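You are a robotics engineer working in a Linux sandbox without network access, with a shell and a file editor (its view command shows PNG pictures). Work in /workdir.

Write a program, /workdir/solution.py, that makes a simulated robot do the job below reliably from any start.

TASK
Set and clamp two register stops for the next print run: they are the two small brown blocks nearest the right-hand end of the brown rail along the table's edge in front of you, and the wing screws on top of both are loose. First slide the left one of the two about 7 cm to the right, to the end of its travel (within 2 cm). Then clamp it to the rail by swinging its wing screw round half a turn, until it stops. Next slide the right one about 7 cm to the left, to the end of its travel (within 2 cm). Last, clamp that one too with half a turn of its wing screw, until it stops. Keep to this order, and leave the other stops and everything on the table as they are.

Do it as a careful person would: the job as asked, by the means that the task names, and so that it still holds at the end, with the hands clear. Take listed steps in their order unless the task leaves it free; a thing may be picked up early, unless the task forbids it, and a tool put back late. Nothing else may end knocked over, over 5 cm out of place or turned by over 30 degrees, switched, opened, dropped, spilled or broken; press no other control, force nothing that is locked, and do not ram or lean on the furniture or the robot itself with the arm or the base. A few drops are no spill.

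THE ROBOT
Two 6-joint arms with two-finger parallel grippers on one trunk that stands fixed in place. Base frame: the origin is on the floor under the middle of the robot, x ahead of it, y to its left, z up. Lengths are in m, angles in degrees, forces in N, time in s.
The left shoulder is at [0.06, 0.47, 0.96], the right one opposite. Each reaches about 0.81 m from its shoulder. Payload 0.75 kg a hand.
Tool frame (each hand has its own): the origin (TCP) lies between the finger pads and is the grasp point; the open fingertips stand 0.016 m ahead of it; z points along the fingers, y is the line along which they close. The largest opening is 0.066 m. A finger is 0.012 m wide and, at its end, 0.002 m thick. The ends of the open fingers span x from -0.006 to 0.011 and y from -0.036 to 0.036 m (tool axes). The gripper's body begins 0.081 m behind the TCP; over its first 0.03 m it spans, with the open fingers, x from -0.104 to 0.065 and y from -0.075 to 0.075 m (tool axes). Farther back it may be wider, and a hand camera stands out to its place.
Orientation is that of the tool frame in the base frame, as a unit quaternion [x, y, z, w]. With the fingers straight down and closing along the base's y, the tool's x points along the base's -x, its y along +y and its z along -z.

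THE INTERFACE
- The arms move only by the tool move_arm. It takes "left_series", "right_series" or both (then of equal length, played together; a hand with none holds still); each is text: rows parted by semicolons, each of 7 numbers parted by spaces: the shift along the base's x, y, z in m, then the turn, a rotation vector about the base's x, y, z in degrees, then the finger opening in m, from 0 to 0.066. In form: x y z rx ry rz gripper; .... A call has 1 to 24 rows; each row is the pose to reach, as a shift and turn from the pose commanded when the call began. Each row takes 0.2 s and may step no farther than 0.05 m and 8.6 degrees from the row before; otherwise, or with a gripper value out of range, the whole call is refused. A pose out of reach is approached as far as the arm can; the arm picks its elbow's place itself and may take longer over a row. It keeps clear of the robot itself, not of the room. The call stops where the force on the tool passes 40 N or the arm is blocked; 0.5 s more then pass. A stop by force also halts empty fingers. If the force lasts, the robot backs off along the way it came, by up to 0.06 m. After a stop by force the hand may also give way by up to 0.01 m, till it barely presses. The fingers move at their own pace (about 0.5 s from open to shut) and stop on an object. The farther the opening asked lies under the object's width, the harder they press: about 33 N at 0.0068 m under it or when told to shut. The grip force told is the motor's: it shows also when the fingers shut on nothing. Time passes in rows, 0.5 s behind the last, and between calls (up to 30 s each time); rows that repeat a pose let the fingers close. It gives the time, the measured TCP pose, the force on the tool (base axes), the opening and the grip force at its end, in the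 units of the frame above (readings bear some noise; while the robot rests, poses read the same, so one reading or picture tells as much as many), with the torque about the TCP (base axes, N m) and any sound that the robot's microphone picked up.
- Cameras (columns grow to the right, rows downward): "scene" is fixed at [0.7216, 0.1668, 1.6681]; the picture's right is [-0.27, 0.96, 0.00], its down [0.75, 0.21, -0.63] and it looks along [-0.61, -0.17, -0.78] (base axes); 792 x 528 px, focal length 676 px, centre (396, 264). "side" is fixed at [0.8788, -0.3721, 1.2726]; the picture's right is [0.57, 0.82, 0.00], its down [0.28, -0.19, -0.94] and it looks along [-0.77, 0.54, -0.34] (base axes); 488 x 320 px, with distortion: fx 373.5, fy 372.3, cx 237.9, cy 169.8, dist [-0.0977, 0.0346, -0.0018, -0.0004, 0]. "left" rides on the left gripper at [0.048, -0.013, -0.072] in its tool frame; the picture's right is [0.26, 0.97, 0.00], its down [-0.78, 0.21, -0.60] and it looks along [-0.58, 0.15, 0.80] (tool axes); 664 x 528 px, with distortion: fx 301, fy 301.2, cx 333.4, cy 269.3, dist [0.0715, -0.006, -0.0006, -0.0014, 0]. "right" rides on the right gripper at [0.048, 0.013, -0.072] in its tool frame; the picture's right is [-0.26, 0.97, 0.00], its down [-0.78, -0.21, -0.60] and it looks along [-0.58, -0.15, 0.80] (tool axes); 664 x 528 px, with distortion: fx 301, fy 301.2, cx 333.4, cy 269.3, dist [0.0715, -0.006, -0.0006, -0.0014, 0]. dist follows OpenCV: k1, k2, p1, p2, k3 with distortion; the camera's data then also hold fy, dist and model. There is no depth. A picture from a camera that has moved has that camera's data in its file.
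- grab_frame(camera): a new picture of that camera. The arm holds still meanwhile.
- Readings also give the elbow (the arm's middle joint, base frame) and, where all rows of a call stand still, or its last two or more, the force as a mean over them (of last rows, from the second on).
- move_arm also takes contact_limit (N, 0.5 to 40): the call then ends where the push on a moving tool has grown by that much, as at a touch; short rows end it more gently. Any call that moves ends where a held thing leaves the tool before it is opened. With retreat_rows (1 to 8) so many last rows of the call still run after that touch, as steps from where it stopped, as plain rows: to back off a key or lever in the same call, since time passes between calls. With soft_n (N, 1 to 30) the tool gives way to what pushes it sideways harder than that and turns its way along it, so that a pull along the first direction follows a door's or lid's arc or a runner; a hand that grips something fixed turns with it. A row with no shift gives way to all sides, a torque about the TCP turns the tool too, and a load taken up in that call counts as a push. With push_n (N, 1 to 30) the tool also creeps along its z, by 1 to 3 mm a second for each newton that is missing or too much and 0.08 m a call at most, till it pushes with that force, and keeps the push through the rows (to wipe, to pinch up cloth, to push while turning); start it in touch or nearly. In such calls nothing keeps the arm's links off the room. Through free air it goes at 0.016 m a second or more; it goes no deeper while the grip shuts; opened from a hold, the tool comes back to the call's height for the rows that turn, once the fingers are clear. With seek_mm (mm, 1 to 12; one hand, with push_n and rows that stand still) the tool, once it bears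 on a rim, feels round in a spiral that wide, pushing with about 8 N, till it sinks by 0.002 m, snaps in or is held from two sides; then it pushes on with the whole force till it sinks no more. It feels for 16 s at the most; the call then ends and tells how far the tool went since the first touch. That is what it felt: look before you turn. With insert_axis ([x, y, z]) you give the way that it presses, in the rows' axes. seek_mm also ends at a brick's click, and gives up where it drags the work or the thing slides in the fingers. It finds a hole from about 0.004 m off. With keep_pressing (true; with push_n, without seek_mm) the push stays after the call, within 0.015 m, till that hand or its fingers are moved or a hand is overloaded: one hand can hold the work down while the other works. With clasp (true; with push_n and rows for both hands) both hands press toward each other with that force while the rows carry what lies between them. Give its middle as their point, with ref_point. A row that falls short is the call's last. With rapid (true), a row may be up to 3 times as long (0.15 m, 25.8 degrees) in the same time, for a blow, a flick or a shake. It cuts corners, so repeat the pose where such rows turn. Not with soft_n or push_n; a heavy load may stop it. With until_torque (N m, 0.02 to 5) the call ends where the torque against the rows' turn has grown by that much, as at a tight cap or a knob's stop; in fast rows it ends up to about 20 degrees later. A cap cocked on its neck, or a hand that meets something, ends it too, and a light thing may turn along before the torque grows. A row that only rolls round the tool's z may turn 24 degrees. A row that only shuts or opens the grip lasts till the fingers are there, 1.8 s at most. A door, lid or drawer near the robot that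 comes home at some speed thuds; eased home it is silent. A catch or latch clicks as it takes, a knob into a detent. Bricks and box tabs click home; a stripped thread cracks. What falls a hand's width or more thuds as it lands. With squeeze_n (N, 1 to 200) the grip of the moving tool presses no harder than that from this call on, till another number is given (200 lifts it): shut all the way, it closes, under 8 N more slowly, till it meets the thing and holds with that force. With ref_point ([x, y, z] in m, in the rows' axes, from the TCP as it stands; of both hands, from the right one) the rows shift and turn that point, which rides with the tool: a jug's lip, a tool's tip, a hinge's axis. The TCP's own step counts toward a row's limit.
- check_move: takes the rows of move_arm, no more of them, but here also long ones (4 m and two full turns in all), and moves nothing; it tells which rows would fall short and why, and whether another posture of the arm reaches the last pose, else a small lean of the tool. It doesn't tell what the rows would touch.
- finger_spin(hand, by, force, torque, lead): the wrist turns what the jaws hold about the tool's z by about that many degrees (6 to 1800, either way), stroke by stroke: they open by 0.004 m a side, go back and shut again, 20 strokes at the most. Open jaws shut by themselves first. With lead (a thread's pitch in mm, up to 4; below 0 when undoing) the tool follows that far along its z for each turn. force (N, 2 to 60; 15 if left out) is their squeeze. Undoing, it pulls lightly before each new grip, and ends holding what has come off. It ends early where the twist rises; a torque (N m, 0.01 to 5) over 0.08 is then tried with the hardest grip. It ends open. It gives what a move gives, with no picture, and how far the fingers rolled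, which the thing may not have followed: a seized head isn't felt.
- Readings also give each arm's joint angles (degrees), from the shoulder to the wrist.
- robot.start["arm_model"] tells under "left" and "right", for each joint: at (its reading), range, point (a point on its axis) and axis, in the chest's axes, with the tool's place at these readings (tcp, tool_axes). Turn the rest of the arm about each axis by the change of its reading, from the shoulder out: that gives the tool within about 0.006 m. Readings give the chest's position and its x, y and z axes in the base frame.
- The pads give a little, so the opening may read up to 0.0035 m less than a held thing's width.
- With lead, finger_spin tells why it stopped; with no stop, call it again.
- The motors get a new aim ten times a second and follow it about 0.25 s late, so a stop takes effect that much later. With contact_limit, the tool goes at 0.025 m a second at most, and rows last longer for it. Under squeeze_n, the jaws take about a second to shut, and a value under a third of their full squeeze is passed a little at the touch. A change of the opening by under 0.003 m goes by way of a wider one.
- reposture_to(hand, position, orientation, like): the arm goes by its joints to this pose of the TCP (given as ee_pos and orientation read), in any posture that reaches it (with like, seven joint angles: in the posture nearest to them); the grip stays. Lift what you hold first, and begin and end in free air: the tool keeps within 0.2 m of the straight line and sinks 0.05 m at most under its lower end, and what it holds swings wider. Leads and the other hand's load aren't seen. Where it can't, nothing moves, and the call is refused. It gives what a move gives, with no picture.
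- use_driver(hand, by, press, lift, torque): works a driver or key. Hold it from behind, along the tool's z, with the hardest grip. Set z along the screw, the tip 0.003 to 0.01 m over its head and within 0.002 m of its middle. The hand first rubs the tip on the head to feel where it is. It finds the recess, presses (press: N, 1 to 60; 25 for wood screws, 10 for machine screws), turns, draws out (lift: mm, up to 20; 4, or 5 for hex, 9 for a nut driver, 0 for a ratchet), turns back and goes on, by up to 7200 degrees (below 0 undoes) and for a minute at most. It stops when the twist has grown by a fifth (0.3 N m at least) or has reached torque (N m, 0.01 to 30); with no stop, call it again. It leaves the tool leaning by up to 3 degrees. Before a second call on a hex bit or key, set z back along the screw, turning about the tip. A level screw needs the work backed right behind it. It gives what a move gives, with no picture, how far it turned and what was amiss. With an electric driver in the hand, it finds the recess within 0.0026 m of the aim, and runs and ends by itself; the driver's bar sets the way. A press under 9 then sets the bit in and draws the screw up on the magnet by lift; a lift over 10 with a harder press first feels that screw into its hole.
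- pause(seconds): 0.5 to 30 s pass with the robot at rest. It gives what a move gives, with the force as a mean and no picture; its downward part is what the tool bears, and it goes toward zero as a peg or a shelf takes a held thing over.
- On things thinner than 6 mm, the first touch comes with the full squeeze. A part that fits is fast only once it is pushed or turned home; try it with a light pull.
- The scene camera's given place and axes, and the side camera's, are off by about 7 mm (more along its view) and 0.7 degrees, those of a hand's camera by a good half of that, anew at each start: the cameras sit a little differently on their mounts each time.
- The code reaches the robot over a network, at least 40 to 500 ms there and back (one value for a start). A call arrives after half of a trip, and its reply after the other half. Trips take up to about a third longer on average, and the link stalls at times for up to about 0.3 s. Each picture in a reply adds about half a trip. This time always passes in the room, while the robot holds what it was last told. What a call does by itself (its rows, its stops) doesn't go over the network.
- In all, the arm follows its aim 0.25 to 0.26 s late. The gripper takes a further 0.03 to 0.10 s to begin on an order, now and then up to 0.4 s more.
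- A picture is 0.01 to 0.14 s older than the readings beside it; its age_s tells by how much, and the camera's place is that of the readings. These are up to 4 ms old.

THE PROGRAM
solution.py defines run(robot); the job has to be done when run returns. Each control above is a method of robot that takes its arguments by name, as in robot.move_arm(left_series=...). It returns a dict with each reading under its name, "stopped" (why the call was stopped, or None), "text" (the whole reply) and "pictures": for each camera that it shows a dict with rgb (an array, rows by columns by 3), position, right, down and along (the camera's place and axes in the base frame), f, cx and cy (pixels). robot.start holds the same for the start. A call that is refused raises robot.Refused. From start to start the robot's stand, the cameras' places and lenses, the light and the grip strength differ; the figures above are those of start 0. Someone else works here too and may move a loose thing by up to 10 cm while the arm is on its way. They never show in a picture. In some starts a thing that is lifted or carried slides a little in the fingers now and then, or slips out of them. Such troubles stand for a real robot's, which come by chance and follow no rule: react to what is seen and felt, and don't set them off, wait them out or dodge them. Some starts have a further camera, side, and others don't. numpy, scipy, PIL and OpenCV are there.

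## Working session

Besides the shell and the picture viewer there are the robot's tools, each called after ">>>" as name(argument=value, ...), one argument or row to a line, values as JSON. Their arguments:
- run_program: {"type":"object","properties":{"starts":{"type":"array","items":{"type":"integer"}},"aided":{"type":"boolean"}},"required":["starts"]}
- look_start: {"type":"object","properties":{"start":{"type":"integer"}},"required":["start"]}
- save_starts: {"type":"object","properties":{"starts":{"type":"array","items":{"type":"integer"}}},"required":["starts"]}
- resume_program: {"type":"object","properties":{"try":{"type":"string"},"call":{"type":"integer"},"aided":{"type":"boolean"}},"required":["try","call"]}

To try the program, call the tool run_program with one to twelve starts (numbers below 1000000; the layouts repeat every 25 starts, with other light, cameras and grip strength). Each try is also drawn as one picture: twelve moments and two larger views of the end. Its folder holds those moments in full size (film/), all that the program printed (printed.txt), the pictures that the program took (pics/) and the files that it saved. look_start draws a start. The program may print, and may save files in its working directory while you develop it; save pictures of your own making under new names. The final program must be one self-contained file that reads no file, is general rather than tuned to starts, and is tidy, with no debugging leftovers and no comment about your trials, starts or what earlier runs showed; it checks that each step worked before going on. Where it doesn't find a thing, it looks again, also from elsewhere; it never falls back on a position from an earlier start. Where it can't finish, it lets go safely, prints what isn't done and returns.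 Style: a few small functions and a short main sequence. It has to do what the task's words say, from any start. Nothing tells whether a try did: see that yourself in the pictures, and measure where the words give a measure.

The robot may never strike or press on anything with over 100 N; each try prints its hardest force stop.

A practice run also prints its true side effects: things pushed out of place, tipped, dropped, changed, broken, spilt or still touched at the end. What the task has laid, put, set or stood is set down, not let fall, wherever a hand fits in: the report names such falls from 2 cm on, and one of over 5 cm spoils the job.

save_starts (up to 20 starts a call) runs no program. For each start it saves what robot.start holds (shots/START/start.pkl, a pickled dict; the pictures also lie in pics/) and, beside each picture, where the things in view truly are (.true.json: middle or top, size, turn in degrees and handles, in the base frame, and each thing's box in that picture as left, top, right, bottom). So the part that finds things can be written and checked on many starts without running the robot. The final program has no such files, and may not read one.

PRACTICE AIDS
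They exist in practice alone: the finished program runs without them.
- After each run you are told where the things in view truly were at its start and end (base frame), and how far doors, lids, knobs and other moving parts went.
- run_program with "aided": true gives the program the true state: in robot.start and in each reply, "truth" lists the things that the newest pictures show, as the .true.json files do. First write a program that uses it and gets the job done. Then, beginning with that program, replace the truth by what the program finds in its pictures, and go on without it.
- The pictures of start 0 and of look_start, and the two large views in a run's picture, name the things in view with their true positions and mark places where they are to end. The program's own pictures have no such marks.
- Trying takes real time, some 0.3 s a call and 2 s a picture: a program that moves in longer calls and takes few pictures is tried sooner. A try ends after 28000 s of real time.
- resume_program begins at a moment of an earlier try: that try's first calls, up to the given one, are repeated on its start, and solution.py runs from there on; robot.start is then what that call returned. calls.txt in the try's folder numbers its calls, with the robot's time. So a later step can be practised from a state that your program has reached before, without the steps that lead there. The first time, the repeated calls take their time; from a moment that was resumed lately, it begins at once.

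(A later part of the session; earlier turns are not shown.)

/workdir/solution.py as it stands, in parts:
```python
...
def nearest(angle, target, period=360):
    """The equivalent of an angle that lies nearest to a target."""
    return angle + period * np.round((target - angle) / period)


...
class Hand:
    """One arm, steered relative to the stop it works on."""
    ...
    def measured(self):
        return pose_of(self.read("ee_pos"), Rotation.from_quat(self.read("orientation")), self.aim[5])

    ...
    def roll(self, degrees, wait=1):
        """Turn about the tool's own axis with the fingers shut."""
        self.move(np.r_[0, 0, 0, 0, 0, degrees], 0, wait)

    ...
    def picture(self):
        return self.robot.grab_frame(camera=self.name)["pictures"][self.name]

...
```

```bash
cd /workdir && cat core.py
```

```text
"""Slide the two right-most register stops to the ends of their travel and clamp them.

A pose is [x, y, z, tilt about x, tilt about y, yaw] in m and degrees; all angles zero is
fingers down, closing along the rail. A stop's frame has its origin where the screw
enters the block, x toward the table and y along the rail.
"""
from contextlib import suppress

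import cv2
import numpy as np
from scipy.ndimage import maximum_filter, uniform_filter
from scipy.spatial.transform import Rotation

DOWN = Rotation.from_quat([0, 1, 0, 0])
SHOULDER = np.array([0.06, 0.47, 0.96])
HAND_LENGTH = 0.2     # wrist to TCP
EASY_REACH = 0.57     # shoulder to wrist, with the elbow still bent
ROLL_LIMIT = 171
OPEN = 0.066
ON_TARGET = np.array([0.002, 0.002, 0.0025, 1.5, 1.5, 2.0])

SEARCH_HEIGHT = 0.86  # plane in which stops are sought; a close look measures their height
STRIP_OFFSET = 0.0215  # from the screw to the rail's bright strip
TRAVEL = 0.07
BLOCK_WIDTH = 0.028
WING_HEIGHT = 0.017
HOVER = 0.065
TRIES = 6
ORIGIN = np.zeros(3)

WARM, BLUE, GREY = (1, 0, -1), (0, 0, 1), (0.33, 0.33, 0.33)


class Trouble(Exception):
    """A step did not go as it should."""


# ---------------------------------------------------------------- seeing

def camera_axes(picture):
    return np.c_[picture["right"], picture["down"], picture["along"]]


def colours(picture, points, blur=0.7):
    """Colours at a 2-D array of points given in the camera's frame."""
    x, y = np.moveaxis(points[..., :2] / np.maximum(points[..., 2:], 1e-3), -1, 0)
    k1, k2, p1, p2, k3 = picture.get("dist", np.zeros(5))
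    r2 = np.minimum(x * x + y * y, 3.0)
    gain = 1 + r2 * (k1 + r2 * (k2 + r2 * k3))
    u = picture["f"] * (x * gain + 2 * p1 * x * y + p2 * (r2 + 2 * x * x))
    v = picture.get("fy", picture["f"]) * (y * gain + 2 * p2 * x * y + p1 * (r2 + 2 * y * y))
    image = cv2.GaussianBlur(np.float32(picture["rgb"]), (0, 0), blur)
    return cv2.remap(image, np.float32(u + picture["cx"]), np.float32(v + picture["cy"]),
                     cv2.INTER_LINEAR)


def sightings(picture):
    """(score, x, y), best first, wherever something brown breaks the rail's bright strip."""
    x, y = np.meshgrid(np.arange(0.12, 0.7, 0.002), np.arange(-1.2, 1.0, 0.002), indexing="ij")
    plane = np.dstack([x, y, np.full_like(x, SEARCH_HEIGHT)]) - picture["position"]
    top = uniform_filter(colours(picture, plane @ camera_axes(picture), 0.5), (3, 9, 1))
    blue, warm = top[..., 2], top[..., 0] - top[..., 2]
    strip = maximum_filter(blue - np.maximum(np.roll(blue, 5, 0), np.roll(blue, -5, 0)), (3, 1))
    beside = (-26, -18, 18, 26)
    broken = np.min([np.roll(strip, k, 1) for k in beside], 0) - np.maximum(strip, 0)
    brown = warm - np.max([np.roll(warm, k, 1) for k in beside], 0)
    score = np.minimum(broken, brown)
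    peaks = (score == maximum_filter(score, 41)) & (score > 14)
    return sorted(zip(score[peaks], x[peaks] - STRIP_OFFSET, y[peaks]), reverse=True)


def outline(edges):
    """Points, directions and colour weights along edges of (start, end, count, colour)."""
    rows = [np.r_[np.add(a, np.subtract(b, a) * t), np.subtract(b, a), colour]
            for a, b, count, colour in edges for t in (np.arange(count) + 0.5) / count]
    return np.split(np.array(rows), 3, axis=1)


def stop_outline():
    """The block's top with its seam, and the rail's two bright strips on either side."""
    a, b, c, d = (-0.013, -0.014, 0), (0.032, -0.014, 0), (0.032, 0.014, 0), (-0.013, 0.014, 0)
    edges = [(a, b, 20, WARM), (b, c, 14, WARM), (c, d, 20, WARM), (d, a, 14, WARM),
             ((0.0134, 0.014, 0), (0.0134, -0.014, 0), 10, GREY)]
    for y in (-0.11, 0.02):
        for near, far, z, count in ((0.015, 0.0253, -0.0056, 12), (-0.0196, -0.0147, -0.047, 8)):
            edges += [((near, y + 0.09, z), (near, y, z), count, BLUE),
                      ((far, y, z), (far, y + 0.09, z), count, BLUE)]
    return outline(edges)


def finger_outline():
    """The silhouettes of the open fingers' ends, in the tool's frame."""
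    corners = np.array([(0.0122, 0.055, -0.014), (0.0089, 0.0328, 0.016),
                        (-0.0015, 0.0328, 0.016), (-0.0128, 0.036, -0.014)])
    edges = []
    for a, b, c, d in (corners[::-1], corners * [1, -1, 1]):
        edges += [(a, b, 16, GREY), (b, c, 8, GREY), (c, d, 16, GREY)]
    return outline(edges)


def fit(picture, model, turn, place, degrees, metres):
    """Refine an outline's turn and place in the camera's frame by the contrast of its edges."""
    points, along, weights = model
    inward = np.cross(along, points + turn.inv().apply(place))
    inward /= np.linalg.norm(inward, axis=1, keepdims=True)
    random = np.random.default_rng(0)

    def moved(change):
        return (turn * Rotation.from_rotvec(change[..., :3] * degrees, degrees=True),
                place + turn.apply(change[..., 3:] * metres))

    mean, spread = np.zeros(6), np.eye(6)
    for gap in np.geomspace(0.003, 0.0004, 24):
        changes = random.multivariate_normal(mean, spread, 500)
        turns, places = moved(changes)
        probes = np.r_[points + gap * inward, points - gap * inward]
        probes = probes @ turns.as_matrix().transpose(0, 2, 1) + places[:, None]
        inside, outside = np.split(colours(picture, probes, max(0.7, 700 * gap)), 2, axis=1)
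        step = ((inside - outside) * weights).sum(2)
        match = (step / (np.abs(step) + 12)).mean(1)
        best = changes[np.argsort(0.002 * (changes ** 2).sum(1) - match)[:40]]
        spread = 0.4 * spread + 0.6 * (best - mean).T @ (best - mean) / len(best)
        mean = best.mean(0)
    if match.max() < 0.4:
        raise Trouble("the picture does not show what was expected")
    return moved(mean)


def wing_angle(picture, turn, place):
    """Angle from the rail to the wing, a grey bar over the brown block (modulo 180)."""
    angles = np.radians(np.arange(-90, 90, 0.5))
    along = turn.apply(np.c_[-np.sin(angles), np.cos(angles), 0 * angles])[:, None]
    bar = place + turn.apply([0, 0, WING_HEIGHT]) + along * np.linspace(-0.0115, 0.0115, 24)[:, None]
    across = np.cross(along, bar)
    across /= np.linalg.norm(across, axis=2, keepdims=True)
    rgb = np.array([colours(picture, bar + k * across) for k in (-0.005, 0.005, -0.002, 0.002)])
    brown = (rgb[..., 0] - rgb[..., 2]) / (rgb.sum(-1) + 10)
    contrast = np.minimum(brown[:2] - brown[2:].max(0), 0.1).mean((0, 2))
    return np.degrees(angles[contrast.argmax()])


# ---------------------------------------------------------------- moving

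def nearest(angle, target, period=360):
    """The equivalent of an angle that lies nearest to a target."""
    return angle + period * np.round((target - angle) / period)


def orientation(pose):
    return Rotation.from_euler("XYZ", pose[3:], degrees=True) * DOWN


def pose_of(position, turn, near_yaw):
    about_x, about_y, yaw = (turn * DOWN.inv()).as_euler("XYZ", degrees=True)
    return np.r_[position, about_x, about_y, nearest(yaw, near_yaw)]


class Hand:
    """One arm, steered relative to the stop it works on."""

    def __init__(self, robot, name):
        self.robot, self.name, self.side = robot, name, 1 if name == "left" else -1
        self.readings = robot.start
        self.aim = np.zeros(6)    # the pose commanded
        self.aim = self.measured()
        self.datum = np.zeros(6)  # what the readings would be with the tool at the stop's origin
        self.backdrops = []       # pictures with the table behind the fingers
        self.mount = None         # the tool's turn and place in the camera's frame

    def read(self, what):
        return self.readings[f"{self.name}_{what}"]

    def measured(self):
        return pose_of(self.read("ee_pos"), Rotation.from_quat(self.read("orientation")), self.aim[5])

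    def pose(self):
        return self.measured() - self.datum

    def roll_room(self):
        """Degrees that the wrist can still roll clockwise and anticlockwise."""
        roll = self.side * self.read("joint angles")[-1]
        return ROLL_LIMIT + roll, ROLL_LIMIT - roll

    def over(self, point, height, yaw=0):
        """The pose that points at a spot from a height, leaning no more than the reach needs."""
        inward = SHOULDER * [1, self.side, 1] - self.datum[:3] - point
        heading = inward[:2] / np.linalg.norm(inward[:2])
        for lean in np.arange(0, 30, 0.25):
            angles = np.r_[-lean * heading[1], lean * heading[0], yaw]
            up = Rotation.from_euler("XYZ", angles, degrees=True).apply([0, 0, 1])
            if np.linalg.norm(inward - up * (height + HAND_LENGTH)) < EASY_REACH:
                break
        return np.r_[point + up * height, angles]

    def arrive(self, reply, aim):
        self.readings, self.aim = reply, aim
        if reply["stopped"]:
            self.aim = self.measured()
            raise Trouble(f"the {self.name} hand was stopped: {reply['stopped']}")

    def fly(self, goal):
        """Go through free air by the joints, which also fixes the commanded pose exactly."""
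        aim = goal + self.datum
        try:
            self.arrive(self.robot.reposture_to(
                hand=self.name, position=aim[:3].tolist(),
                orientation=orientation(aim).as_quat().tolist(),
                like=[*self.read("joint angles")[:-1], 0]), aim)
        except self.robot.Refused:
            self.move(aim - self.aim)

    def move(self, change, opening=OPEN, wait=1):
        """Change the commanded pose along a straight line."""
        count = int(max(np.linalg.norm(change[:3]) / 0.012, np.abs(change[3:]).sum() / 8)) + 1
        path = self.aim + np.outer(np.r_[1:count + 1, [count] * wait] / count, change)
        for part in np.array_split(path, len(path) // 21 + 1):
            rows = [[*(pose - self.aim)[:3],
                     *(orientation(pose) * orientation(self.aim).inv()).as_rotvec(degrees=True),
                     opening] for pose in part]
            series = ";".join(" ".join(f"{value:.5f}" for value in row) for row in rows)
            self.arrive(self.robot.move_arm(**{f"{self.name}_series": series}), part[-1])

    def roll(self, degrees, wait=1):
        """Turn about the tool's own axis with the fingers shut."""
        self.move(np.r_[0, 0, 0, 0, 0, degrees], 0, wait)

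    def go(self, goal, opening=OPEN, corrections=5):
        """Go to a pose in the stop's frame, making up for the soft joints."""
        for _ in range(corrections + 1):
            self.move(goal - self.pose(), opening)
            if (np.abs(goal - self.pose()) < ON_TARGET).all():
                break

    def picture(self):
        return self.robot.grab_frame(camera=self.name)["pictures"][self.name]

    def calibrate(self, picture):
        """Find how the camera sits on the hand from where it sees the fingers."""
        self.backdrops.append(picture["rgb"])
        camera = Rotation.from_matrix(camera_axes(picture)).inv()
        self.mount = fit({**picture, "rgb": np.mean(self.backdrops, 0)}, finger_outline(),
                         camera * orientation(self.measured()),
                         camera.apply(self.measured()[:3] - picture["position"]), 0.4, 0.004)

    def register(self, picture, turn, place):
        """Fit the stop from a guess in the camera's frame, and steer by it from now on."""
        turn, place = fit(picture, stop_outline(), turn, place, 3, 0.006)
        tool_turn, tool_place = self.mount
        seen = pose_of(turn.inv().apply(tool_place - place), turn.inv() * tool_turn, self.aim[5])
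        self.datum = self.measured() - seen
        return picture, turn, place

    def look(self):
        """Measure the stop anew from where the hand is."""
        turn = self.mount[0] * orientation(self.pose()).inv()
        return self.register(self.picture(), turn, self.mount[1] - turn.apply(self.pose()[:3]))


# ---------------------------------------------------------------- the job

def park(hand, x, y):
    """Hold the hand high over a place in the base frame."""
    hand.datum = np.zeros(6)
    hand.fly(hand.over(np.array([x, y, SEARCH_HEIGHT]), 0.28))


def rail_x(seen):
    return np.median([x for _, x, _ in sorted(seen)[-3:]]) if seen else EASY_REACH / 2


def distinct_stops(seen):
    """The best sighting of each stop on the rail, from right to left."""
    stops = []
    for _, x, y in sorted(seen, reverse=True):
        if abs(x - rail_x(seen)) < 0.06 and all(abs(y - other) > 0.15 for _, other in stops):
            stops.append((x, y))
    return sorted(stops, key=lambda stop: stop[1])


def find_pair(robot, left, right):
    """Survey the rail within reach; return the left and the right one of its last two stops."""
    seen = [s for name in ("scene", "left", "right") for s in sightings(robot.start["pictures"][name])]
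    for stations in ((-0.2, -0.55, 0.2), (-0.1, -0.4, -0.7, 0.1, 0.4)):
        for y in stations:
            hand = left if y > 0 else right
            park(hand, rail_x(seen) - 0.02, y)
            picture = hand.picture()
            hand.backdrops.append(picture["rgb"])
            seen += sightings(picture)
        seen += sightings(robot.grab_frame(camera="scene")["pictures"]["scene"])
        stops = distinct_stops(seen)
        if len(stops) >= 2:
            return stops[1], stops[0]
    raise Trouble("the two stops were not found")


def locate(hand):
    """Find the stop again from above, from other places if need be."""
    for shift, height in ((0, 0.14), (0.04, 0.17), (-0.04, 0.17), (0, 0.22)):
        with suppress(Trouble):
            hand.fly(hand.over(np.r_[0, shift, 0], height))
            picture = hand.picture()
            hand.calibrate(picture)
            camera = Rotation.from_matrix(camera_axes(picture)).inv()
            for _, x, y in sightings(picture):
                if np.hypot(x - hand.datum[0], y - hand.datum[1]) < 0.12:
                    guess = camera.apply(np.r_[x, y, SEARCH_HEIGHT] - picture["position"])
                    return hand.register(picture, camera, guess)
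    raise Trouble("the stop was not found from above")


def let_go(hand):
    """Open the fingers and draw them back off the stop."""
    for back in (0, max(0.115 - hand.pose()[2], 0)):
        with suppress(Trouble):
            hand.move(np.r_[orientation(hand.aim).apply([0, 0, -back]), 0, 0, 0], wait=2)


def push_to_end(hand, way):
    """Straddle the block and push it with the trailing fingertip until it goes no farther."""
    opening, depth = 0.044, 0.004
    tip_first = np.r_[0, 0, 0, 4 * way, 0, 0]
    hand.go(hand.over(ORIGIN, HOVER) + tip_first, corrections=1)
    hand.look()
    hand.go(hand.over(ORIGIN, HOVER) + tip_first, corrections=1)
    hand.go(hand.over(ORIGIN, depth) + tip_first, corrections=3)
    start = hand.pose()[1]
    for count in range(12):
        before = hand.pose()[1]
        step = 0.012 if abs(before - start) < TRAVEL - 0.006 else 0.006
        hand.go(hand.over(np.r_[0, before + way * step, 0], depth) + tip_first, opening, 0)
        if count and way * (hand.pose()[1] - before) < 0.35 * step:
            break
    hand.datum[1] += hand.pose()[1] - way * (opening - BLOCK_WIDTH) / 2
    hand.move(np.r_[0, -way * step, 0, 0, 0, 0])


def slide(hand, way):
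    """Slide the stop to the end of its travel and see that it is there."""
    places = []
    for _ in range(TRIES):
        with suppress(Trouble):
            locate(hand)
            places.append(hand.datum[1])
            if way * (places[-1] - places[0]) > TRAVEL - 0.01:
                return
            push_to_end(hand, way)
        let_go(hand)
    raise Trouble("the stop was not seen to reach the end of its travel")


def view_wing(hand):
    """Look along the rail at the wing and return its angle."""
    hand.go(hand.over(ORIGIN, HOVER, 90), corrections=2)
    return wing_angle(*hand.look())


def grip_wing(hand, angle):
    """Pinch the wing's flats, with the wrist wound as far anticlockwise as it allows."""
    opening, wing = 0.026, np.r_[0, 0, WING_HEIGHT]
    yaw = nearest(90 + angle, hand.pose()[5] + hand.roll_room()[1] - 90, 180)
    hand.go(hand.over(wing, HOVER - WING_HEIGHT, yaw), opening, 3)
    hand.go(hand.over(wing, 0.003, yaw), opening)
    hand.roll(0, wait=3)
    if not 0.004 < hand.read("grip_width") < 0.011:
        raise Trouble("the wing was not gripped")


def turn_wing(hand, remaining):
    """Roll clockwise till the stopped wing prises the jaws apart; return the roll and if it did."""
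    held, rolled, firm = hand.read("grip_width"), 0, False
    with suppress(Trouble):
        while not firm and rolled < remaining + 45 and hand.roll_room()[0] > 3:
            step = min(30 if rolled < remaining - 25 else 6, hand.roll_room()[0])
            hand.roll(-step)
            rolled += step
            firm = hand.read("grip_width") > held + 0.0035
        hand.roll(15)
    return rolled, firm


def clamp(hand):
    """Turn the wing half a turn to its stop and see that it is there."""
    place, angles, turned, firm = hand.datum[1], [], 0, False
    for _ in range(TRIES):
        with suppress(Trouble):
            locate(hand)
            if abs(hand.datum[1] - place) > 0.012:
                break
            angles.append(view_wing(hand))
            turned = nearest(angles[0] - angles[-1], turned, 180)
            if firm and turned > 174:
                return
            grip_wing(hand, angles[-1])
            rolled, firm = turn_wing(hand, 180 - turned)
            turned += rolled
        let_go(hand)
    raise Trouble("the stop was not seen to be clamped at the end of its travel")


def run(robot):
    left, right = Hand(robot, "left"), Hand(robot, "right")
    to_do = [f"{verb} the {which} stop" for which in ("left", "right") for verb in ("slide", "clamp")]
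    try:
        for (x, y), way in zip(find_pair(robot, left, right), (-1, 1)):
            hand = left if y > 0.05 * way else right
            hand.datum = np.r_[x, y, SEARCH_HEIGHT, 0, 0, 0]
            slide(hand, way)
            to_do.pop(0)
            clamp(hand)
            to_do.pop(0)
            let_go(hand)
            park(hand, x, hand.side * 0.35)
    except (Trouble, robot.Refused) as reason:
        let_go(left)
        let_go(right)
        print(f"Stopped because {reason}. Not done: {', '.join(to_do) or 'nothing'}.")
```

```bash
cd /workdir && cat dbg.py mk.sh tr.sh summ.py; ls runs
```

```text
# ---- debug wrapper
import pickle as _pk
np.set_printoptions(precision=1, suppress=True, linewidth=220)
_LOG=[]; _K=np.array([1e3,1e3,1e3,1,1,1])
def _truth(h):
    return [round(t['now']*(1000 if t['moves']=='slides' else 1),1) for t in h.readings.get('truth',[]) if 'now' in t and ('third' if h.side>0 else 'fourth')+' near' in t['name']]
_move=Hand.move
def move(self,change,opening=OPEN,wait=1):
    try: _move(self,change,opening,wait)
    finally:
        print(' ',self.name[0],'t%.0f'%self.readings['time'],self.pose()*_K,'lag',(self.measured()-self.aim)*_K,'F',np.array(self.read('ft_force')),'Tz %.2f'%self.read('torque')[2],'g %.1f %.0f'%(self.read('grip_width')*1e3,self.read('gripper_force')),_truth(self),self.readings['stopped'] or '')
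Hand.move=move
_fly=Hand.fly
def fly(self,goal):
    _fly(self,goal); print(' ',self.name[0],'t%.0f'%self.readings['time'],'fly',self.aim*_K,'lag',(self.measured()-self.aim)*_K,self.read('joint angles'),self.readings['stopped'] or '')
Hand.fly=fly
_fit=fit
def fit(picture,model,turn,place,degrees,metres):
    kind='stop' if degrees>1 else 'fing'
    e=dict(kind=kind,pic={**picture,'rgb':np.uint8(picture['rgb'])},T0=turn,P0=place); _LOG.append(e)
    try: r=_fit(picture,model,turn,place,degrees,metres)
    except Trouble: print('TROUBLE fit',kind,_M[-1]); raise
    print('FIT',kind,'%.2f'%_M[-1],(turn.inv()*r[0]).as_rotvec(degrees=True),turn.inv().apply(r[1]-place)*1e3)
    e.update(T=r[0],P=r[1],m=_M[-1])
    return r
_M=[]
_si=sightings
def sightings(p):
    r=_si(p); print('SIGHT',[(int(a),round(b,3),round(c,3)) for a,b,c in r]); return r
_reg=Hand.register
def register(self,*a):
    r=_reg(self,*a); print('DATUM',self.datum*_K); return r
Hand.register=register
def _wrap(name):
    f=globals()[name]
    def g(*a):
        try: r=f(*a)
        except Trouble as e: print('TROUBLE',name,e); raise
        print('==',name,r); return r
    globals()[name]=g
for _n in('find_pair','push_to_end','slide','view_wing','grip_wing','turn_wing','clamp'): _wrap(_n)
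_ds=distinct_stops
def distinct_stops(seen):
    print('SEEN',[(int(a),round(b,3),round(c,3)) for a,b,c in sorted(seen,key=lambda r:r[2])]); return _ds(seen)
_run=run
def run(robot):
    try: _run(robot)
    finally:
        _pk.dump(_LOG,open('log.pkl','wb')); print(' '*3000)
sed 's/^    if match.max() < 0.4:/    _M.append(match.max())\n&/' core.py | cat - dbg.py > solution.py; python -c "import solution"
sed 's/  */ /g; s/\[ /[/g; s/ \]/]/g; s/np.float64//g' $1/printed.txt
import sys,re,glob
for d in sys.argv[1:]:
    L=[re.sub(r'\s+',' ',l.replace('np.float64','')).replace('[ ','[').replace(' ]',']').strip() for l in open(d+'/printed.txt')]
    print('##',d,'fing',min(float(l.split()[2]) for l in L if l.startswith('FIT fing')),'stop',min(float(l.split()[2]) for l in L if l.startswith('FIT stop')),
      'wing',[l.split()[-1] for l in L if 'view_wing' in l],'maxF',max(round(sum(float(v)**2 for v in re.search(r'F \[(.*?)\]',l).group(1).split())**.5) for l in L if ' F [' in l))
    D=[float(l.split()[2]) for l in L if l.startswith('DATUM')]
    sh=lambda l:re.sub(r' lag \[.*?\]','',l)[:110]
    for k,l in enumerate(L):
        if 'TROUBLE' in l or 'Stopped because' in l or 'stopped in' in l: print('  !!',l[:220])
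        if l.startswith('== grip_wing'): print('   pre ',sh(L[k-2]));print('   grip',sh(L[k-1]))
        if l.startswith('== turn_wing'): print('   turn',l[13:],' '.join('%s/%s/%s'%(re.search(r'Tz (\S+)',m).group(1),re.search(r' g (\S+)',m).group(1),m.split()[-1][:-1]) for m in L[k-6:k-1] if ' Tz ' in m))
        if l.startswith('== slide'):
            ds=[float(m.split()[2]) for m in L[:k] if m.startswith('DATUM')]; print('   slid %.1f'%(ds[-1]-ds[-3]))
003_start0
004_start0
005_start11
005_start17
005_start18
005_start2
005_start23
005_start5
005_start7
005_start8
006_start8
007_start8
008_start0
008_start11
008_start18
008_start2
008_start5
009_start50
009_start58
009_start60
009_start64
009_start67
009_start71
```

```bash
cd /workdir && ./tr.sh runs/009_start64 | sed -n 1,140p | cut -c1-200; cat runs/009_start64/calls.txt | sed -n 30,75p | cut -c1-120
```

```text
SIGHT [(40, (0.437), (0.054)), (39, (0.433), (-0.46))]
SIGHT [(40, (0.419), (0.06))]
SIGHT [(51, (0.431), (-0.412))]
 r t2 fly [401.8 -206.7 1139.8 1.4 -1.8 0.] lag [0.6 -1. -6.3 -0.7 0.9 0.3] [37.4, 17.4, 0.0, 52.1, 0.0, 109.4, 37.1] 
SIGHT [(44, (0.439), (-0.416))]
 r t4 fly [410.5 -550. 1140. 0. 0. 0.] lag [5.5 -0.3 -11. 0.3 1.7 -0.2] [-12.7, 4.0, 0.0, 71.8, -0.1, 106.0, -12.5] 
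SIGHT [(46, (0.429), (-0.414))]
 l t5 fly [401.8 206.7 1139.8 -1.4 -1.8 0.] lag [5.2 -5.4 -17.4 1.5 2.2 -0.] [37.6, 19.7, 0.0, 50.8, 0.2, 109.9, 37.7] 
SIGHT [(39, (0.427), (0.05))]
SIGHT [(41, (0.437), (0.054)), (39, (0.433), (-0.46))]
SEEN [(39, (0.433), (-0.46)), (39, (0.433), (-0.46)), (44, (0.439), (-0.416)), (46, (0.429), (-0.414)), (51, (0.431), (-0.412)), (39, (0.427), (0.05)), (40, (0.437), (0.054)), (41, (0.437), (0.054)), 
== find_pair (((0.4365000000000003), (0.05400000000000116)), ((0.43050000000000027), (-0.41199999999999926)))
 l t7 fly [424.6 67.1 998.9 -5.4 -4.9 0.] lag [-1.7 3.3 -7. 1. 1.1 -0.] [47.7, 34.9, 0.0, 51.4, 0.1, 87.9, 47.7] 
FIT fing 0.81 [0.1 -0.3 -0.2] [3.5 1.6 0.3]
SIGHT [(35, (0.427), (0.066))]
FIT stop 0.60 [-2.9 2.1 1.3] [1.5 -0.3 -2.]
DATUM [436.1 70.5 858.9 -2.6 2.2 1.3]
 l t10 [0.5 -2.7 68.4 -5.1 -1.4 0.4] lag [-0.7 -0. -3.5 0.5 0.2 0.4] F [2.5 -3.7 6.3] Tz -0.01 g 66.0 0 [] 
 l t11 [-0.2 -0.5 64.8 -5. -0.6 -0.6] lag [-0.3 -1.2 -3.7 0.1 0.1 -0.2] F [2.5 -2.9 4.] Tz 0.05 g 66.0 0 [] 
FIT stop 0.52 [-1.2 -0.3 0.4] [2. -1.2 3.1]
DATUM [437.7 70.6 862. -3.8 1.9 1.6]
 l t12 [-3. 2.6 50.9 -3.6 0.3 -0.1] lag [-2.4 0.4 -17.8 1.4 1.3 -0.2] F [13.6 -13.8 2.4] Tz -0.11 g 66.0 0 [] 
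 l t13 [-2.4 2.9 52. -3.8 0.2 0.2] lag [-3.8 2.3 -30.7 2.5 2.4 -0.1] F [8.6 -7.8 -5.3] Tz -0.06 g 66.0 0 [] 
 l t15 [1.7 -1.4 28.1 -5.9 -1.8 0.3] lag [-2.1 1. -6.6 0.6 0.6 0.2] F [4.1 -5.9 5.7] Tz -0.02 g 66.0 0 [] 
 l t17 [-0.8 1.2 3.9 -4.1 0.1 0.1] lag [-3. 2.2 -6.7 0.6 0.7 0.2] F [-18.2 16.4 -1.2] Tz 0.09 g 66.0 0 [] 
 l t18 [1.7 -8.3 3.6 -3.8 0.1 0.2] lag [-1.3 4.7 -7.1 0.7 0.8 0.4] F [-19.4 20.1 -0.7] Tz 0.05 g 44.3 1 [] 
 l t19 [0.8 -17.1 3.6 -4.6 -1. 0.1] lag [-0.4 7.8 -7.5 1.2 0.8 0.5] F [-15.4 18.1 1.] Tz -0.11 g 44.3 1 [] 
 l t20 [0.6 -29.3 4.3 -6.4 -2.6 -0.1] lag [0.3 7.4 -7.1 1.3 0.4 0.4] F [-12. 15.1 1.6] Tz -0.12 g 44.3 1 [] 
 l t21 [-0.1 -40.5 4.2 -8.3 -3.3 -0.1] lag [0.4 7.9 -6.9 1.4 0.8 0.2] F [-13.4 16.5 0.8] Tz -0.09 g 44.4 0 [] 
 l t22 [0.5 -54.7 4.4 -10.7 -5.5 0.] lag [1.3 5.3 -6.4 1. 0.6 0.3] F [-2. 5.1 4.] Tz -0.08 g 44.3 0 [] 
 l t23 [0.4 -66.7 5.1 -12.8 -7.3 -0.4] lag [2.1 4.7 -5.2 1. 0.4 -0.1] F [5.2 -2.9 6.1] Tz -0.10 g 44.3 0 [] 
 l t24 [-0.5 -72. 2.7 -13.9 -7.9 0.1] lag [2.2 4.7 -6.4 0.9 0.3 0.] F [6.4 -6.2 5.2] Tz -0.10 g 44.4 1 [] 
 l t25 [-0.2 -72.9 1.7 -14. -8.2 0.5] lag [2.5 9.1 -8.6 1.7 0.6 0.5] F [3. 0.5 8.9] Tz -0.07 g 46.0 4 [] 
 l t26 [-5.6 -8.9 -6.5 -14.3 -7.7 0.5] lag [-2.9 2.2 -16.8 1.3 1.2 0.6] F [10.6 -13.3 0.7] Tz -0.05 g 65.9 0 [] 
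== push_to_end None
 l t28 [-5.6 -8.8 -6.8 -14.3 -7.7 0.5] lag [-2.9 2.3 -17.1 1.3 1.2 0.6] F [9.4 -13.6 2.1] Tz -0.02 g 65.9 0 [] 
 l t31 [-19.8 29.1 94.7 -13.6 -6.9 0.8] lag [-2.3 0. -29.3 2. 2. 0.8] F [8.9 -10.8 -3.7] Tz 0.09 g 65.9 0 [] 
 l t32 fly [417. 30.9 998.1 -14.2 -6.7 1.6] lag [-0.5 1.9 -8.1 0.5 0.5 0.2] [49.3, 33.3, 0.0, 55.8, 4.3, 76.5, 51.4] 
FIT fing 0.80 [0.1 -0.3 -0.2] [3.5 2.4 0.1]
SIGHT [(39, (0.429), (-0.01))]
FIT stop 0.59 [-3. 2.3 1.5] [1.6 5.8 -0.7]
DATUM [438. -0. 859.2 -2.6 2.2 1.7]
== slide None
 l t33 fly [416.6 26.1 995.1 -13.5 -6.6 1.7] lag [-0.9 2.2 -8. 0.6 0.4 0.] [49.9, 34.6, 0.0, 53.9, 3.6, 77.7, 52.0] 
FIT fing 0.79 [0.1 -0.3 -0.3] [3.5 2.5 0.]
SIGHT [(39, (0.427), (0.0))]
FIT stop 0.59 [-3.1 2.5 1.3] [3.8 -3.9 -1.8]
DATUM [438.8 0.4 858.4 -2.7 2.5 1.6]
 l t37 [-9.6 10.8 63.2 -9.1 -7.4 89.9] lag [-1.8 2.3 -8.3 1. 0.7 -0.1] F [-18.8 22.7 -4.7] Tz 0.02 g 65.9 0 [] 
FIT stop 0.58 [0.1 0.4 0.4] [-1. 0.9 4.1]
DATUM [438.1 1.1 862.6 -2.6 2.8 2.1]
== view_wing -13.0
 l t38 [-7.7 7.3 59.9 -10.1 -8.1 77.5] lag [-2.6 1.2 -12.1 1.1 0.7 0.4] F [1. -1.3 2.7] Tz 0.00 g 25.9 0 [] 
 l t40 [-7.1 9.1 59.8 -10. -7.6 77.] lag [-2.9 1.9 -16.1 1.3 1.2 0.4] F [-14.4 14.5 -5.] Tz 0.02 g 25.9 0 [] 
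 l t41 [-5.7 9.6 64.3 -9.9 -8.1 76.9] lag [-1.7 3.1 -15.5 1.5 1.3 0.3] F [-13.5 15.9 -6.2] Tz 0.00 g 25.9 0 [] 
 l t42 [0.7 -0.8 31.5 -10.7 -8.9 76.8] lag [-0.6 1.8 -3.9 0.7 0.4 0.1] F [3.2 -3.8 5.4] Tz -0.04 g 25.9 0 [] 
 l t43 [0.1 0.1 22. -10.1 -8.4 77.] lag [-0. 1.3 -1.8 0.5 0.1 0.1] F [-8.4 10.5 5.7] Tz -0.02 g 25.8 0 [] 
 l t45 [-2.5 -0.8 20.8 -10.2 -7.9 77.1] lag [-2.6 0.4 -3. 0.4 0.6 0.2] F [6.6 -8.9 12.6] Tz 0.02 g 8.3 22 [] 
== grip_wing None
 l t46 [-3.9 -0.4 20.8 -10.1 -7.7 47.6] lag [-4. 0.8 -3. 0.5 0.8 0.7] F [2.7 -3.2 13.5] Tz 0.18 g 8.6 22 [] 
 l t48 [-5.2 0.5 20.8 -9.8 -7.2 18.3] lag [-5.3 1.7 -3. 0.8 1.2 1.4] F [-10.5 10.1 10.5] Tz 0.27 g 8.3 22 [] 
 l t50 [-6.5 2.7 21. -9.2 -6.9 -12.1] lag [-6.6 3.9 -2.8 1.5 1.5 1.1] F [-18.5 20.3 9.2] Tz 0.20 g 7.2 22 [] 
 l t51 [-5.1 5.3 20.7 -9. -7. -42.5] lag [-5.2 6.5 -3.1 1.6 1.4 0.6] F [-19.2 22.9 11.9] Tz 0.12 g 6.4 22 [] 
 l t53 [-3.3 6.3 21.1 -8.9 -7.1 -71.5] lag [-3.4 7.5 -2.7 1.7 1.3 1.7] F [-6.9 11.4 15.] Tz 0.26 g 7.0 22 [] 
 l t55 [-1.7 6.6 21.1 -9. -7.3 -100.5] lag [-1.8 7.8 -2.7 1.6 1.1 2.6] F [-12.5 16.7 10.3] Tz 0.41 g 8.8 22 [] 
 l t56 [-1.6 6.1 21.1 -9.1 -7.3 -106.8] lag [-1.7 7.3 -2.7 1.5 1.1 2.4] F [0.1 0.9 16.5] Tz 0.42 g 10.4 22 [] 
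 l t57 [-1.6 5.6 21.3 -9.3 -7.3 -112.4] lag [-1.7 6.8 -2.5 1.4 1.1 2.8] F [-14. 18.4 9.4] Tz 0.54 g 11.9 22 [] 
 l t58 [-1.3 6.7 20.7 -9.1 -7.3 -99.3] lag [-1.4 7.9 -3.1 1.5 1.2 0.8] F [-1.6 4.7 16.6] Tz 0.11 g 8.2 22 [] 
== turn_wing (192, True)
 l t60 [-0.2 -0.1 18.5 -10.1 -8. -100.] lag [-0.3 1.1 -5.3 0.6 0.4 0.1] F [4.7 -6.2 5.9] Tz -0.03 g 65.6 0 [] 
 l t62 [-10.5 22.2 80.2 -7.9 -6.1 -99.8] lag [-1.3 2. -34.9 2.7 2.3 0.3] F [-1.2 0.8 -8.6] Tz 0.04 g 65.6 0 [] 
 l t64 fly [416.7 27.3 998.4 -13.5 -6. 2.1] lag [1.6 0.2 -28.9 2.4 1.7 0.4] [49.6, 37.7, 0.0, 51.6, 4.0, 79.6, 52.1] 
FIT fing 0.79 [0.2 -0.3 -0.3] [3.6 2.2 -0.2]
SIGHT [(42, (0.429), (-0.002))]
FIT stop 0.59 [-2.6 2.3 1.6] [2.5 -0.8 -0.2]
DATUM [438.1 -0.3 859.6 -2.3 2.2 1.6]
 l t68 [-11.4 12.2 88.7 -11.7 -8.9 89.4] lag [-1.1 1.8 -3.8 0.3 0.5 -0.2] F [0.7 -0.2 5.7] Tz -0.07 g 65.6 0 [] 
 l t70 [-9.1 10.6 59.3 -9.2 -7.5 90.4] lag [-1.6 1.7 -8.1 0.7 0.7 0.2] F [-19.2 22. -3.2] Tz 0.03 g 65.6 0 [] 
 l t70 [-8.4 10.8 61.1 -9.2 -7.6 90.] lag [-1.3 1.9 -10.5 1. 0.8 0.2] F [-0.8 1. 2.6] Tz 0.00 g 65.6 0 [] 
FIT stop 0.58 [0.1 0.6 0.4] [-0.8 1.4 3.]
DATUM [437.9 0.9 862.8 -2.1 2.8 2.1]
== view_wing 0.5
 l t72 [-8.4 8.3 58.1 -9.6 -8.1 90.4] lag [-2.8 1.7 -16.1 1.7 1. 0.1] F [-6.5 6.5 -0.8] Tz -0.05 g 25.6 0 [] 
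 l t73 [-6.1 7.4 59.9 -10.4 -8.2 90.7] lag [-2. 0.6 -19.9 1.7 1. 0.2] F [10.1 -12.5 2.7] Tz 0.00 g 25.6 0 [] 
 l t74 [-6.5 8.5 59.7 -10.1 -8. 90.6] lag [-1.6 0.6 -23.9 1.9 1.4 0.4] F [1.5 -4.2 -3.1] Tz 0.02 g 25.6 0 [] 
 l t75 [-6.9 9.2 60.5 -10. -7.8 90.6] lag [-1.5 1.3 -27.1 2.2 1.9 0.5] F [-3.3 2.8 -5.8] Tz 0.01 g 25.6 0 [] 
 l t77 [0.7 0.2 43. -11.8 -9.4 90.1] lag [-0.4 1. -4. 0.4 0.4 0.1] F [3.6 -4.4 7.] Tz 0.01 g 25.6 0 [] 
 l t78 [-0.7 2.3 21.2 -10. -8.3 90.4] lag [-0.7 2.8 -2.7 0.4 0.2 0.] F [-18.5 22.9 1.] Tz -0.04 g 25.8 1 [] 
 l t80 [-1.6 1.6 20.2 -9.7 -8. 90.5] lag [-1.6 2.1 -3.7 0.6 0.4 0.2] F [-18.9 21.6 2.] Tz -0.02 g 8.2 22 [] 
== grip_wing None
 l t80 [-1.4 1.6 20.3 -9.9 -7.9 86.1] lag [-1.4 2.1 -3.6 0.4 0.5 1.8] F [-1.2 1.9 10.2] Tz 0.29 g 9.0 22 [] 
 l t82 [-0.9 1.6 20.4 -10. -7.8 80.4] lag [-0.9 2.1 -3.5 0.3 0.6 2.1] F [-16.5 19.8 2.9] Tz 0.40 g 10.1 22 [] 
 l t83 [-0.4 1.4 20.6 -10.1 -7.8 74.8] lag [-0.4 1.9 -3.3 0.3 0.6 2.4] F [-8.9 10.2 4.9] Tz 0.38 g 11.3 22 [] 
 l t84 [-0.3 1.8 20.6 -10.2 -7.9 68.7] lag [-0.3 2.3 -3.3 0.1 0.5 2.3] F [-15. 19.9 2.8] Tz 0.44 g 12.6 22 [] 
 l t85 [-0.9 2.8 20.5 -9.6 -7.8 81.6] lag [-0.9 3.3 -3.4 0.7 0.7 0.2] F [4.7 -6.1 12.7] Tz -0.06 g 9.6 22 [] 
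== turn_wing (24, True)
 l t86 [0.5 0.9 18.9 -10.1 -8.2 81.5] lag [0.5 1.4 -5. 0.3 0.3 0.2] F [4.6 -4.5 5.7] Tz 0.00 g 66.0 0 [] 
 l t89 [-11.4 20.4 81.4 -7.7 -6.2 81.7] lag [-2.2 0.6 -34.3 2.6 2.2 0.3] F [0.1 -0.4 -8.3] Tz 0.01 g 66.0 0 [] 
 l t91 fly [416.2 27.5 998.5 -13.2 -6.1 2.1] lag [1.1 -0.5 -28.7 2.4 1.9 1.] [49.8, 37.7, 0.0, 51.5, 3.8, 79.8, 52.9] 
FIT fing 0.78 [0.1 -0.3 -0.3] [3.9 2.4 0.1]
SIGHT [(45, (0.429), (-0.002))]
FIT stop 0.60 [-3. 2.1 1.4] [2. -0.9 0.1]
DATUM [437.6 0.3 860. -2.7 2.1 1.5]
 l t95 [-9.5 12.8 88.5 -11.5 -9.1 89.] lag [0.3 1.6 -3.7 0.5 0.5 -0.] F [2.2 -3.2 5.7] Tz -0.06 g 66.0 0 [] 
 l t96 [-10.3 11.8 61.3 -9.4 -7.8 89.9] lag [-1.4 2.7 -5.9 0.6 0.4 -0.1] F [-10.2 10.9 1.1] Tz -0.03 g 66.0 0 [] 
FIT stop 0.59 [0.2 0.8 0.5] [-0.3 1.3 1.9]
DATUM [438. 1.2 862. -2.4 2.7 2.1]
== view_wing 1.0
 l t98 [-8.3 7.9 60.7 -9.9 -7.9 90.9] lag [-2.8 2.2 -9.1 0.8 0.7 -0.2] F [-13.8 13.8 -1.7] Tz 0.00 g 26.0 0 [] 
 l t99 [-6.5 7.3 64.1 -9.9 -8. 91.] lag [-2.4 1.1 -8.8 1. 0.8 -0.2] F [-19.5 22.1 -4.8] Tz -0.03 g 26.0 0 [] 
 l t100 [1.3 -0. 25.7 -10.4 -8.3 91.3] lag [-0.7 0.6 -3.1 0.5 0.6 0.] F [3.3 -4.2 6.5] Tz 0.01 g 26.0 0 [] 
 l t102 [0.8 0.7 21.9 -10.5 -8.5 91.2] lag [0.6 0.8 -1.1 -0. 0.1 0.2] F [13.6 -15.2 14.2] Tz -0.08 g 26.2 0 [] 
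 l t103 [-1.7 -0. 21.2 -10.4 -8.3 91.3] lag [-1.9 0.1 -1.8 0.1 0.3 0.3] F [-10.4 10. 4.6] Tz -0.04 g 8.2 22 [] 
== grip_wing None
 l t104 [-1.5 -0.2 21.2 -10.5 -8.3 86.8] lag [-1.7 -0.1 -1.8 -0.1 0.3 1.8] F [0. -2.2 7.6] Tz 0.29 g 8.9 22 [] 
 l t105 [-1.4 -0.5 21.4 -10.5 -8.3 81.4] lag [-1.6 -0.4 -1.6 -0.1 0.3 2.4] F [-10.4 10.6 2.5] Tz 0.48 g 10.1 22 [] 
 l t106 [-1.1 -0.9 21.6 -10.8 -8.2 75.7] lag [-1.3 -0.8 -1.4 -0.3 0.4 2.7] F [-13.9 15.6 0.1] Tz 0.53 g 11.5 22 [] 
 l t107 [-0.8 -1.6 21.6 -10.9 -8.3 69.] lag [-1. -1.5 -1.4 -0.4 0.3 2.] F [-5.4 5.3 4.2] Tz 0.42 g 12.8 22 [] 
 l t109 [-1.1 -2.9 21.9 -10.9 -8.5 82.8] lag [-1.3 -2.8 -1.1 -0.4 0.1 0.8] F [2.9 -4.3 6.2] Tz 0.22 g 8.3 22 [] 
== turn_wing (24, True)
 l t110 [0.1 0.5 18.3 -10.2 -8.4 82.2] lag [-0.1 0.6 -4.7 0.3 0.2 0.2] F [3.5 -4.2 4.7] Tz 0.01 g 65.9 0 [] 
 l t113 [-11.1 20.8 78.3 -8. -6.4 82.3] lag [-1.8 0.3 -35.1 2.5 2.2 0.4] F [-1.5 0.7 -8.3] Tz 0.03 g 65.9 0 [] 
 l t115 fly [416.6 27.4 997.9 -13.3 -6.1 2.1] lag [1.5 -0.2 -28.8 2.2 1.9 0.8] [49.7, 37.8, 0.0, 51.4, 3.9, 79.7, 52.7] 
FIT fing 0.77 [0.1 -0.2 -0.3] [3.8 2.5 0.1]
SIGHT [(44, (0.429), (0.002))]
FIT stop 0.60 [-2.9 2.1 1.5] [2. -4.6 0.3]
DATUM [437.5 0.2 860.2 -2.6 2.1 1.6]
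 l t118 [-9.6 11.8 88.8 -11.5 -9.2 89.1] lag [0.6 0.9 -3.6 0.3 0.4 -0.1] F [3.2 -2.9 6.9] Tz -0.05 g 65.9 0 [] 
 l t120 [-10.6 13.1 59.3 -9.1 -7.5 90.1] lag [-1.4 3.3 -7.8 0.8 0.5 0.] F [-12.5 15.6 -1.2] Tz -0.06 g 65.9 0 [] 
 l t121 [-9.5 11.5 61.3 -9.5 -7.6 90.1] lag [-2.3 4.1 -10. 0.9 0.6 0.2] F [-17. 19.5 -4.1] Tz -0.01 g 65.9 0 [] 
FIT stop 0.60 [-0.1 0.9 0.5] [-0.3 1.1 2.1]
DATUM [438.1 1.4 862.5 -2.7 2.9 2.2]
== view_wing -1.0
 l t122 [-7.5 6.8 65.4 -9.9 -8. 89.2] lag [-2.9 2.6 -8.4 1.1 0.7 0.4] F [-19.8 21.9 -4.4] Tz 0.05 g 25.9 0 [] 
 l t124 [0.7 -1.4 25.7 -10.3 -8.2 89.] lag [-1.7 0.7 -2.6 0.8 0.5 0.4] F [0.7 -1.4 6.] Tz 0.02 g 25.9 0 [] 
 l t125 [0.3 -0.7 21.7 -10.5 -8.4 88.6] lag [-1. -0.5 -0.7 0.2 0.1 -0.1] F [7. -9.7 10.2] Tz -0.01 g 25.8 0 [] 
 l t127 [-1.8 -1.2 21.2 -10.5 -8. 88.8] lag [-3.1 -1. -1.2 0.2 0.5 0.2] F [-5.4 4.3 3.6] Tz 0.05 g 8.0 22 [] 
== grip_wing None
 l t128 [-1.6 -1.4 21.3 -10.7 -8. 84.6] lag [-2.9 -1.2 -1.1 -0. 0.5 2.] F [-11.8 11.4 2.6] Tz 0.38 g 8.6 22 [] 
 l t129 [-1. -2.2 21.6 -10.9 -8.1 78.5] lag [-2.3 -2. -0.8 -0.2 0.4 1.8] F [-6.8 4.4 5.4] Tz 0.36 g 10.2 22 [] 
30 33.2 s reposture_to
31 33.3 s grab_frame
32 36.9 s move_arm
33 37.0 s grab_frame
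34 38.5 s move_arm
35 39.5 s move_arm
36 40.6 s move_arm
37 42.2 s move_arm
38 43.2 s move_arm
39 44.9 s move_arm
40 46.5 s move_arm
41 48.1 s move_arm
42 49.7 s move_arm
43 51.3 s move_arm
44 53.0 s move_arm
45 54.6 s move_arm
46 55.6 s move_arm
47 56.6 s move_arm
48 57.9 s move_arm
49 59.5 s move_arm
50 62.1 s move_arm
51 64.2 s reposture_to
52 64.4 s grab_frame
53 68.0 s move_arm
54 69.5 s move_arm
55 70.5 s move_arm
56 70.6 s grab_frame
57 71.9 s move_arm
58 73.0 s move_arm
59 74.0 s move_arm
60 75.0 s move_arm
61 76.6 s move_arm
62 77.9 s move_arm
63 79.5 s move_arm
64 80.5 s move_arm
65 81.5 s move_arm
66 82.6 s move_arm
67 83.6 s move_arm
68 84.9 s move_arm
69 86.5 s move_arm
70 89.1 s move_arm
71 91.0 s reposture_to
72 91.1 s grab_frame
73 94.9 s move_arm
74 96.3 s move_arm
75 96.5 s grab_frame
```

```bash
cd /workdir && cat > exp1.py <<'EOF'

def run(robot):
    from PIL import Image
    h=Hand(robot,'left')
    h.datum=np.array([437.9,0.9,862.8,-2.1,2.8,2.1])/_K
    h.aim=h.measured(); h.aim[5]=nearest(h.aim[5],90); h.aim=h.measured()-np.array([-1.6,2.1,-3.7,0.6,0.4,0.2])/_K
    Image.fromarray(h.picture()['rgb']).save('grip.png')
    print([t for t in h.readings['truth']])
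    try:
        for i in range(9):
            h.roll(-6)
    except Trouble as e: print(e)
    Image.fromarray(h.picture()['rgb']).save('grip2.png')
    print(' '*3000)
EOF
sh mk.sh && cat exp1.py >> solution.py
```

```text
(no output)
```

>>> resume_program(
  try="009_start64",
  call=63,
  aided=true,
)

```text
start 64: the program ran to its end; ended at 89 s after 11 calls; force stops 0; side effects: stop is still touched; stop screw is still touched; picture: runs/010_start64/film.png
truly, at the start (base frame, m): third near register stop middle [0.443, 0.07, 0.843], slid to -0.03 (shut -0.04, open 0.04); third near wing screw middle [0.438, 0.07, 0.875], turned to 180.0 degrees (shut 0.0, open 180.0); fourth near register stop middle [0.442, -0.43, 0.843], slid to 0.03 (shut -0.04, open 0.04); fourth near wing screw middle [0.438, -0.43, 0.875], turned to 180.0 degrees (shut 0.0, open 180.0)
truly, at the end (base frame, m): third near register stop middle [0.443, 0.0, 0.843], slid to 0.04 (shut -0.04, open 0.04); third near wing screw middle [0.438, 0.0, 0.875], turned to -0.1 degrees (shut 0.0, open 180.0); fourth near register stop middle [0.442, -0.43, 0.843], slid to 0.03 (shut -0.04, open 0.04); fourth near wing screw middle [0.438, -0.43, 0.875], turned to 180.0 degrees (shut 0.0, open 180.0); front panel of the third station middle [0.684, 0.043, 0.85], its own corners [[0.637, 0.194, 0.85], [0.645, -0.105, 0.85], [0.753, -0.104, 0.85], [0.754, 0.193, 0.85]], 100% lying open; middle panel of the third station middle [0.844, 0.039, 0.85], its own corners [[0.802, 0.188, 0.85], [0.799, -0.106, 0.85], [0.91, -0.108, 0.85], [0.916, 0.186, 0.85]], 100% lying open; front panel of the fourth station middle [0.698, -0.413, 0.85], its own corners [[0.656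, -0.269, 0.85], [0.656, -0.558, 0.85], [0.765, -0.558, 0.85], [0.766, -0.269, 0.85]], 100% lying open
truly, parts that move: third near register stop slides from -40 (shut) to 40 (open) mm: -30 at the start, -30 to 40 on the way, 40 at the end; third near wing screw turns from 0 (shut) to 180 (open) degrees: 180 at the start, -0.1 to 180 on the way, -0.1 at the end; fourth near register stop slides from -40 (shut) to 40 (open) mm: 30 at the start, 30 to 30 on the way, 30 at the end; fourth near wing screw turns from 0 (shut) to 180 (open) degrees: 180 at the start, 180 to 180 on the way, 180 at the end; second near wing screw turns from 0 (shut) to 180 (open) degrees: 0 at the start, 0 to 0 on the way, 0 at the end; second near register stop slides from -40 (shut) to 40 (open) mm: 0 at the start, 0 to 0 on the way, 0 at the end
```

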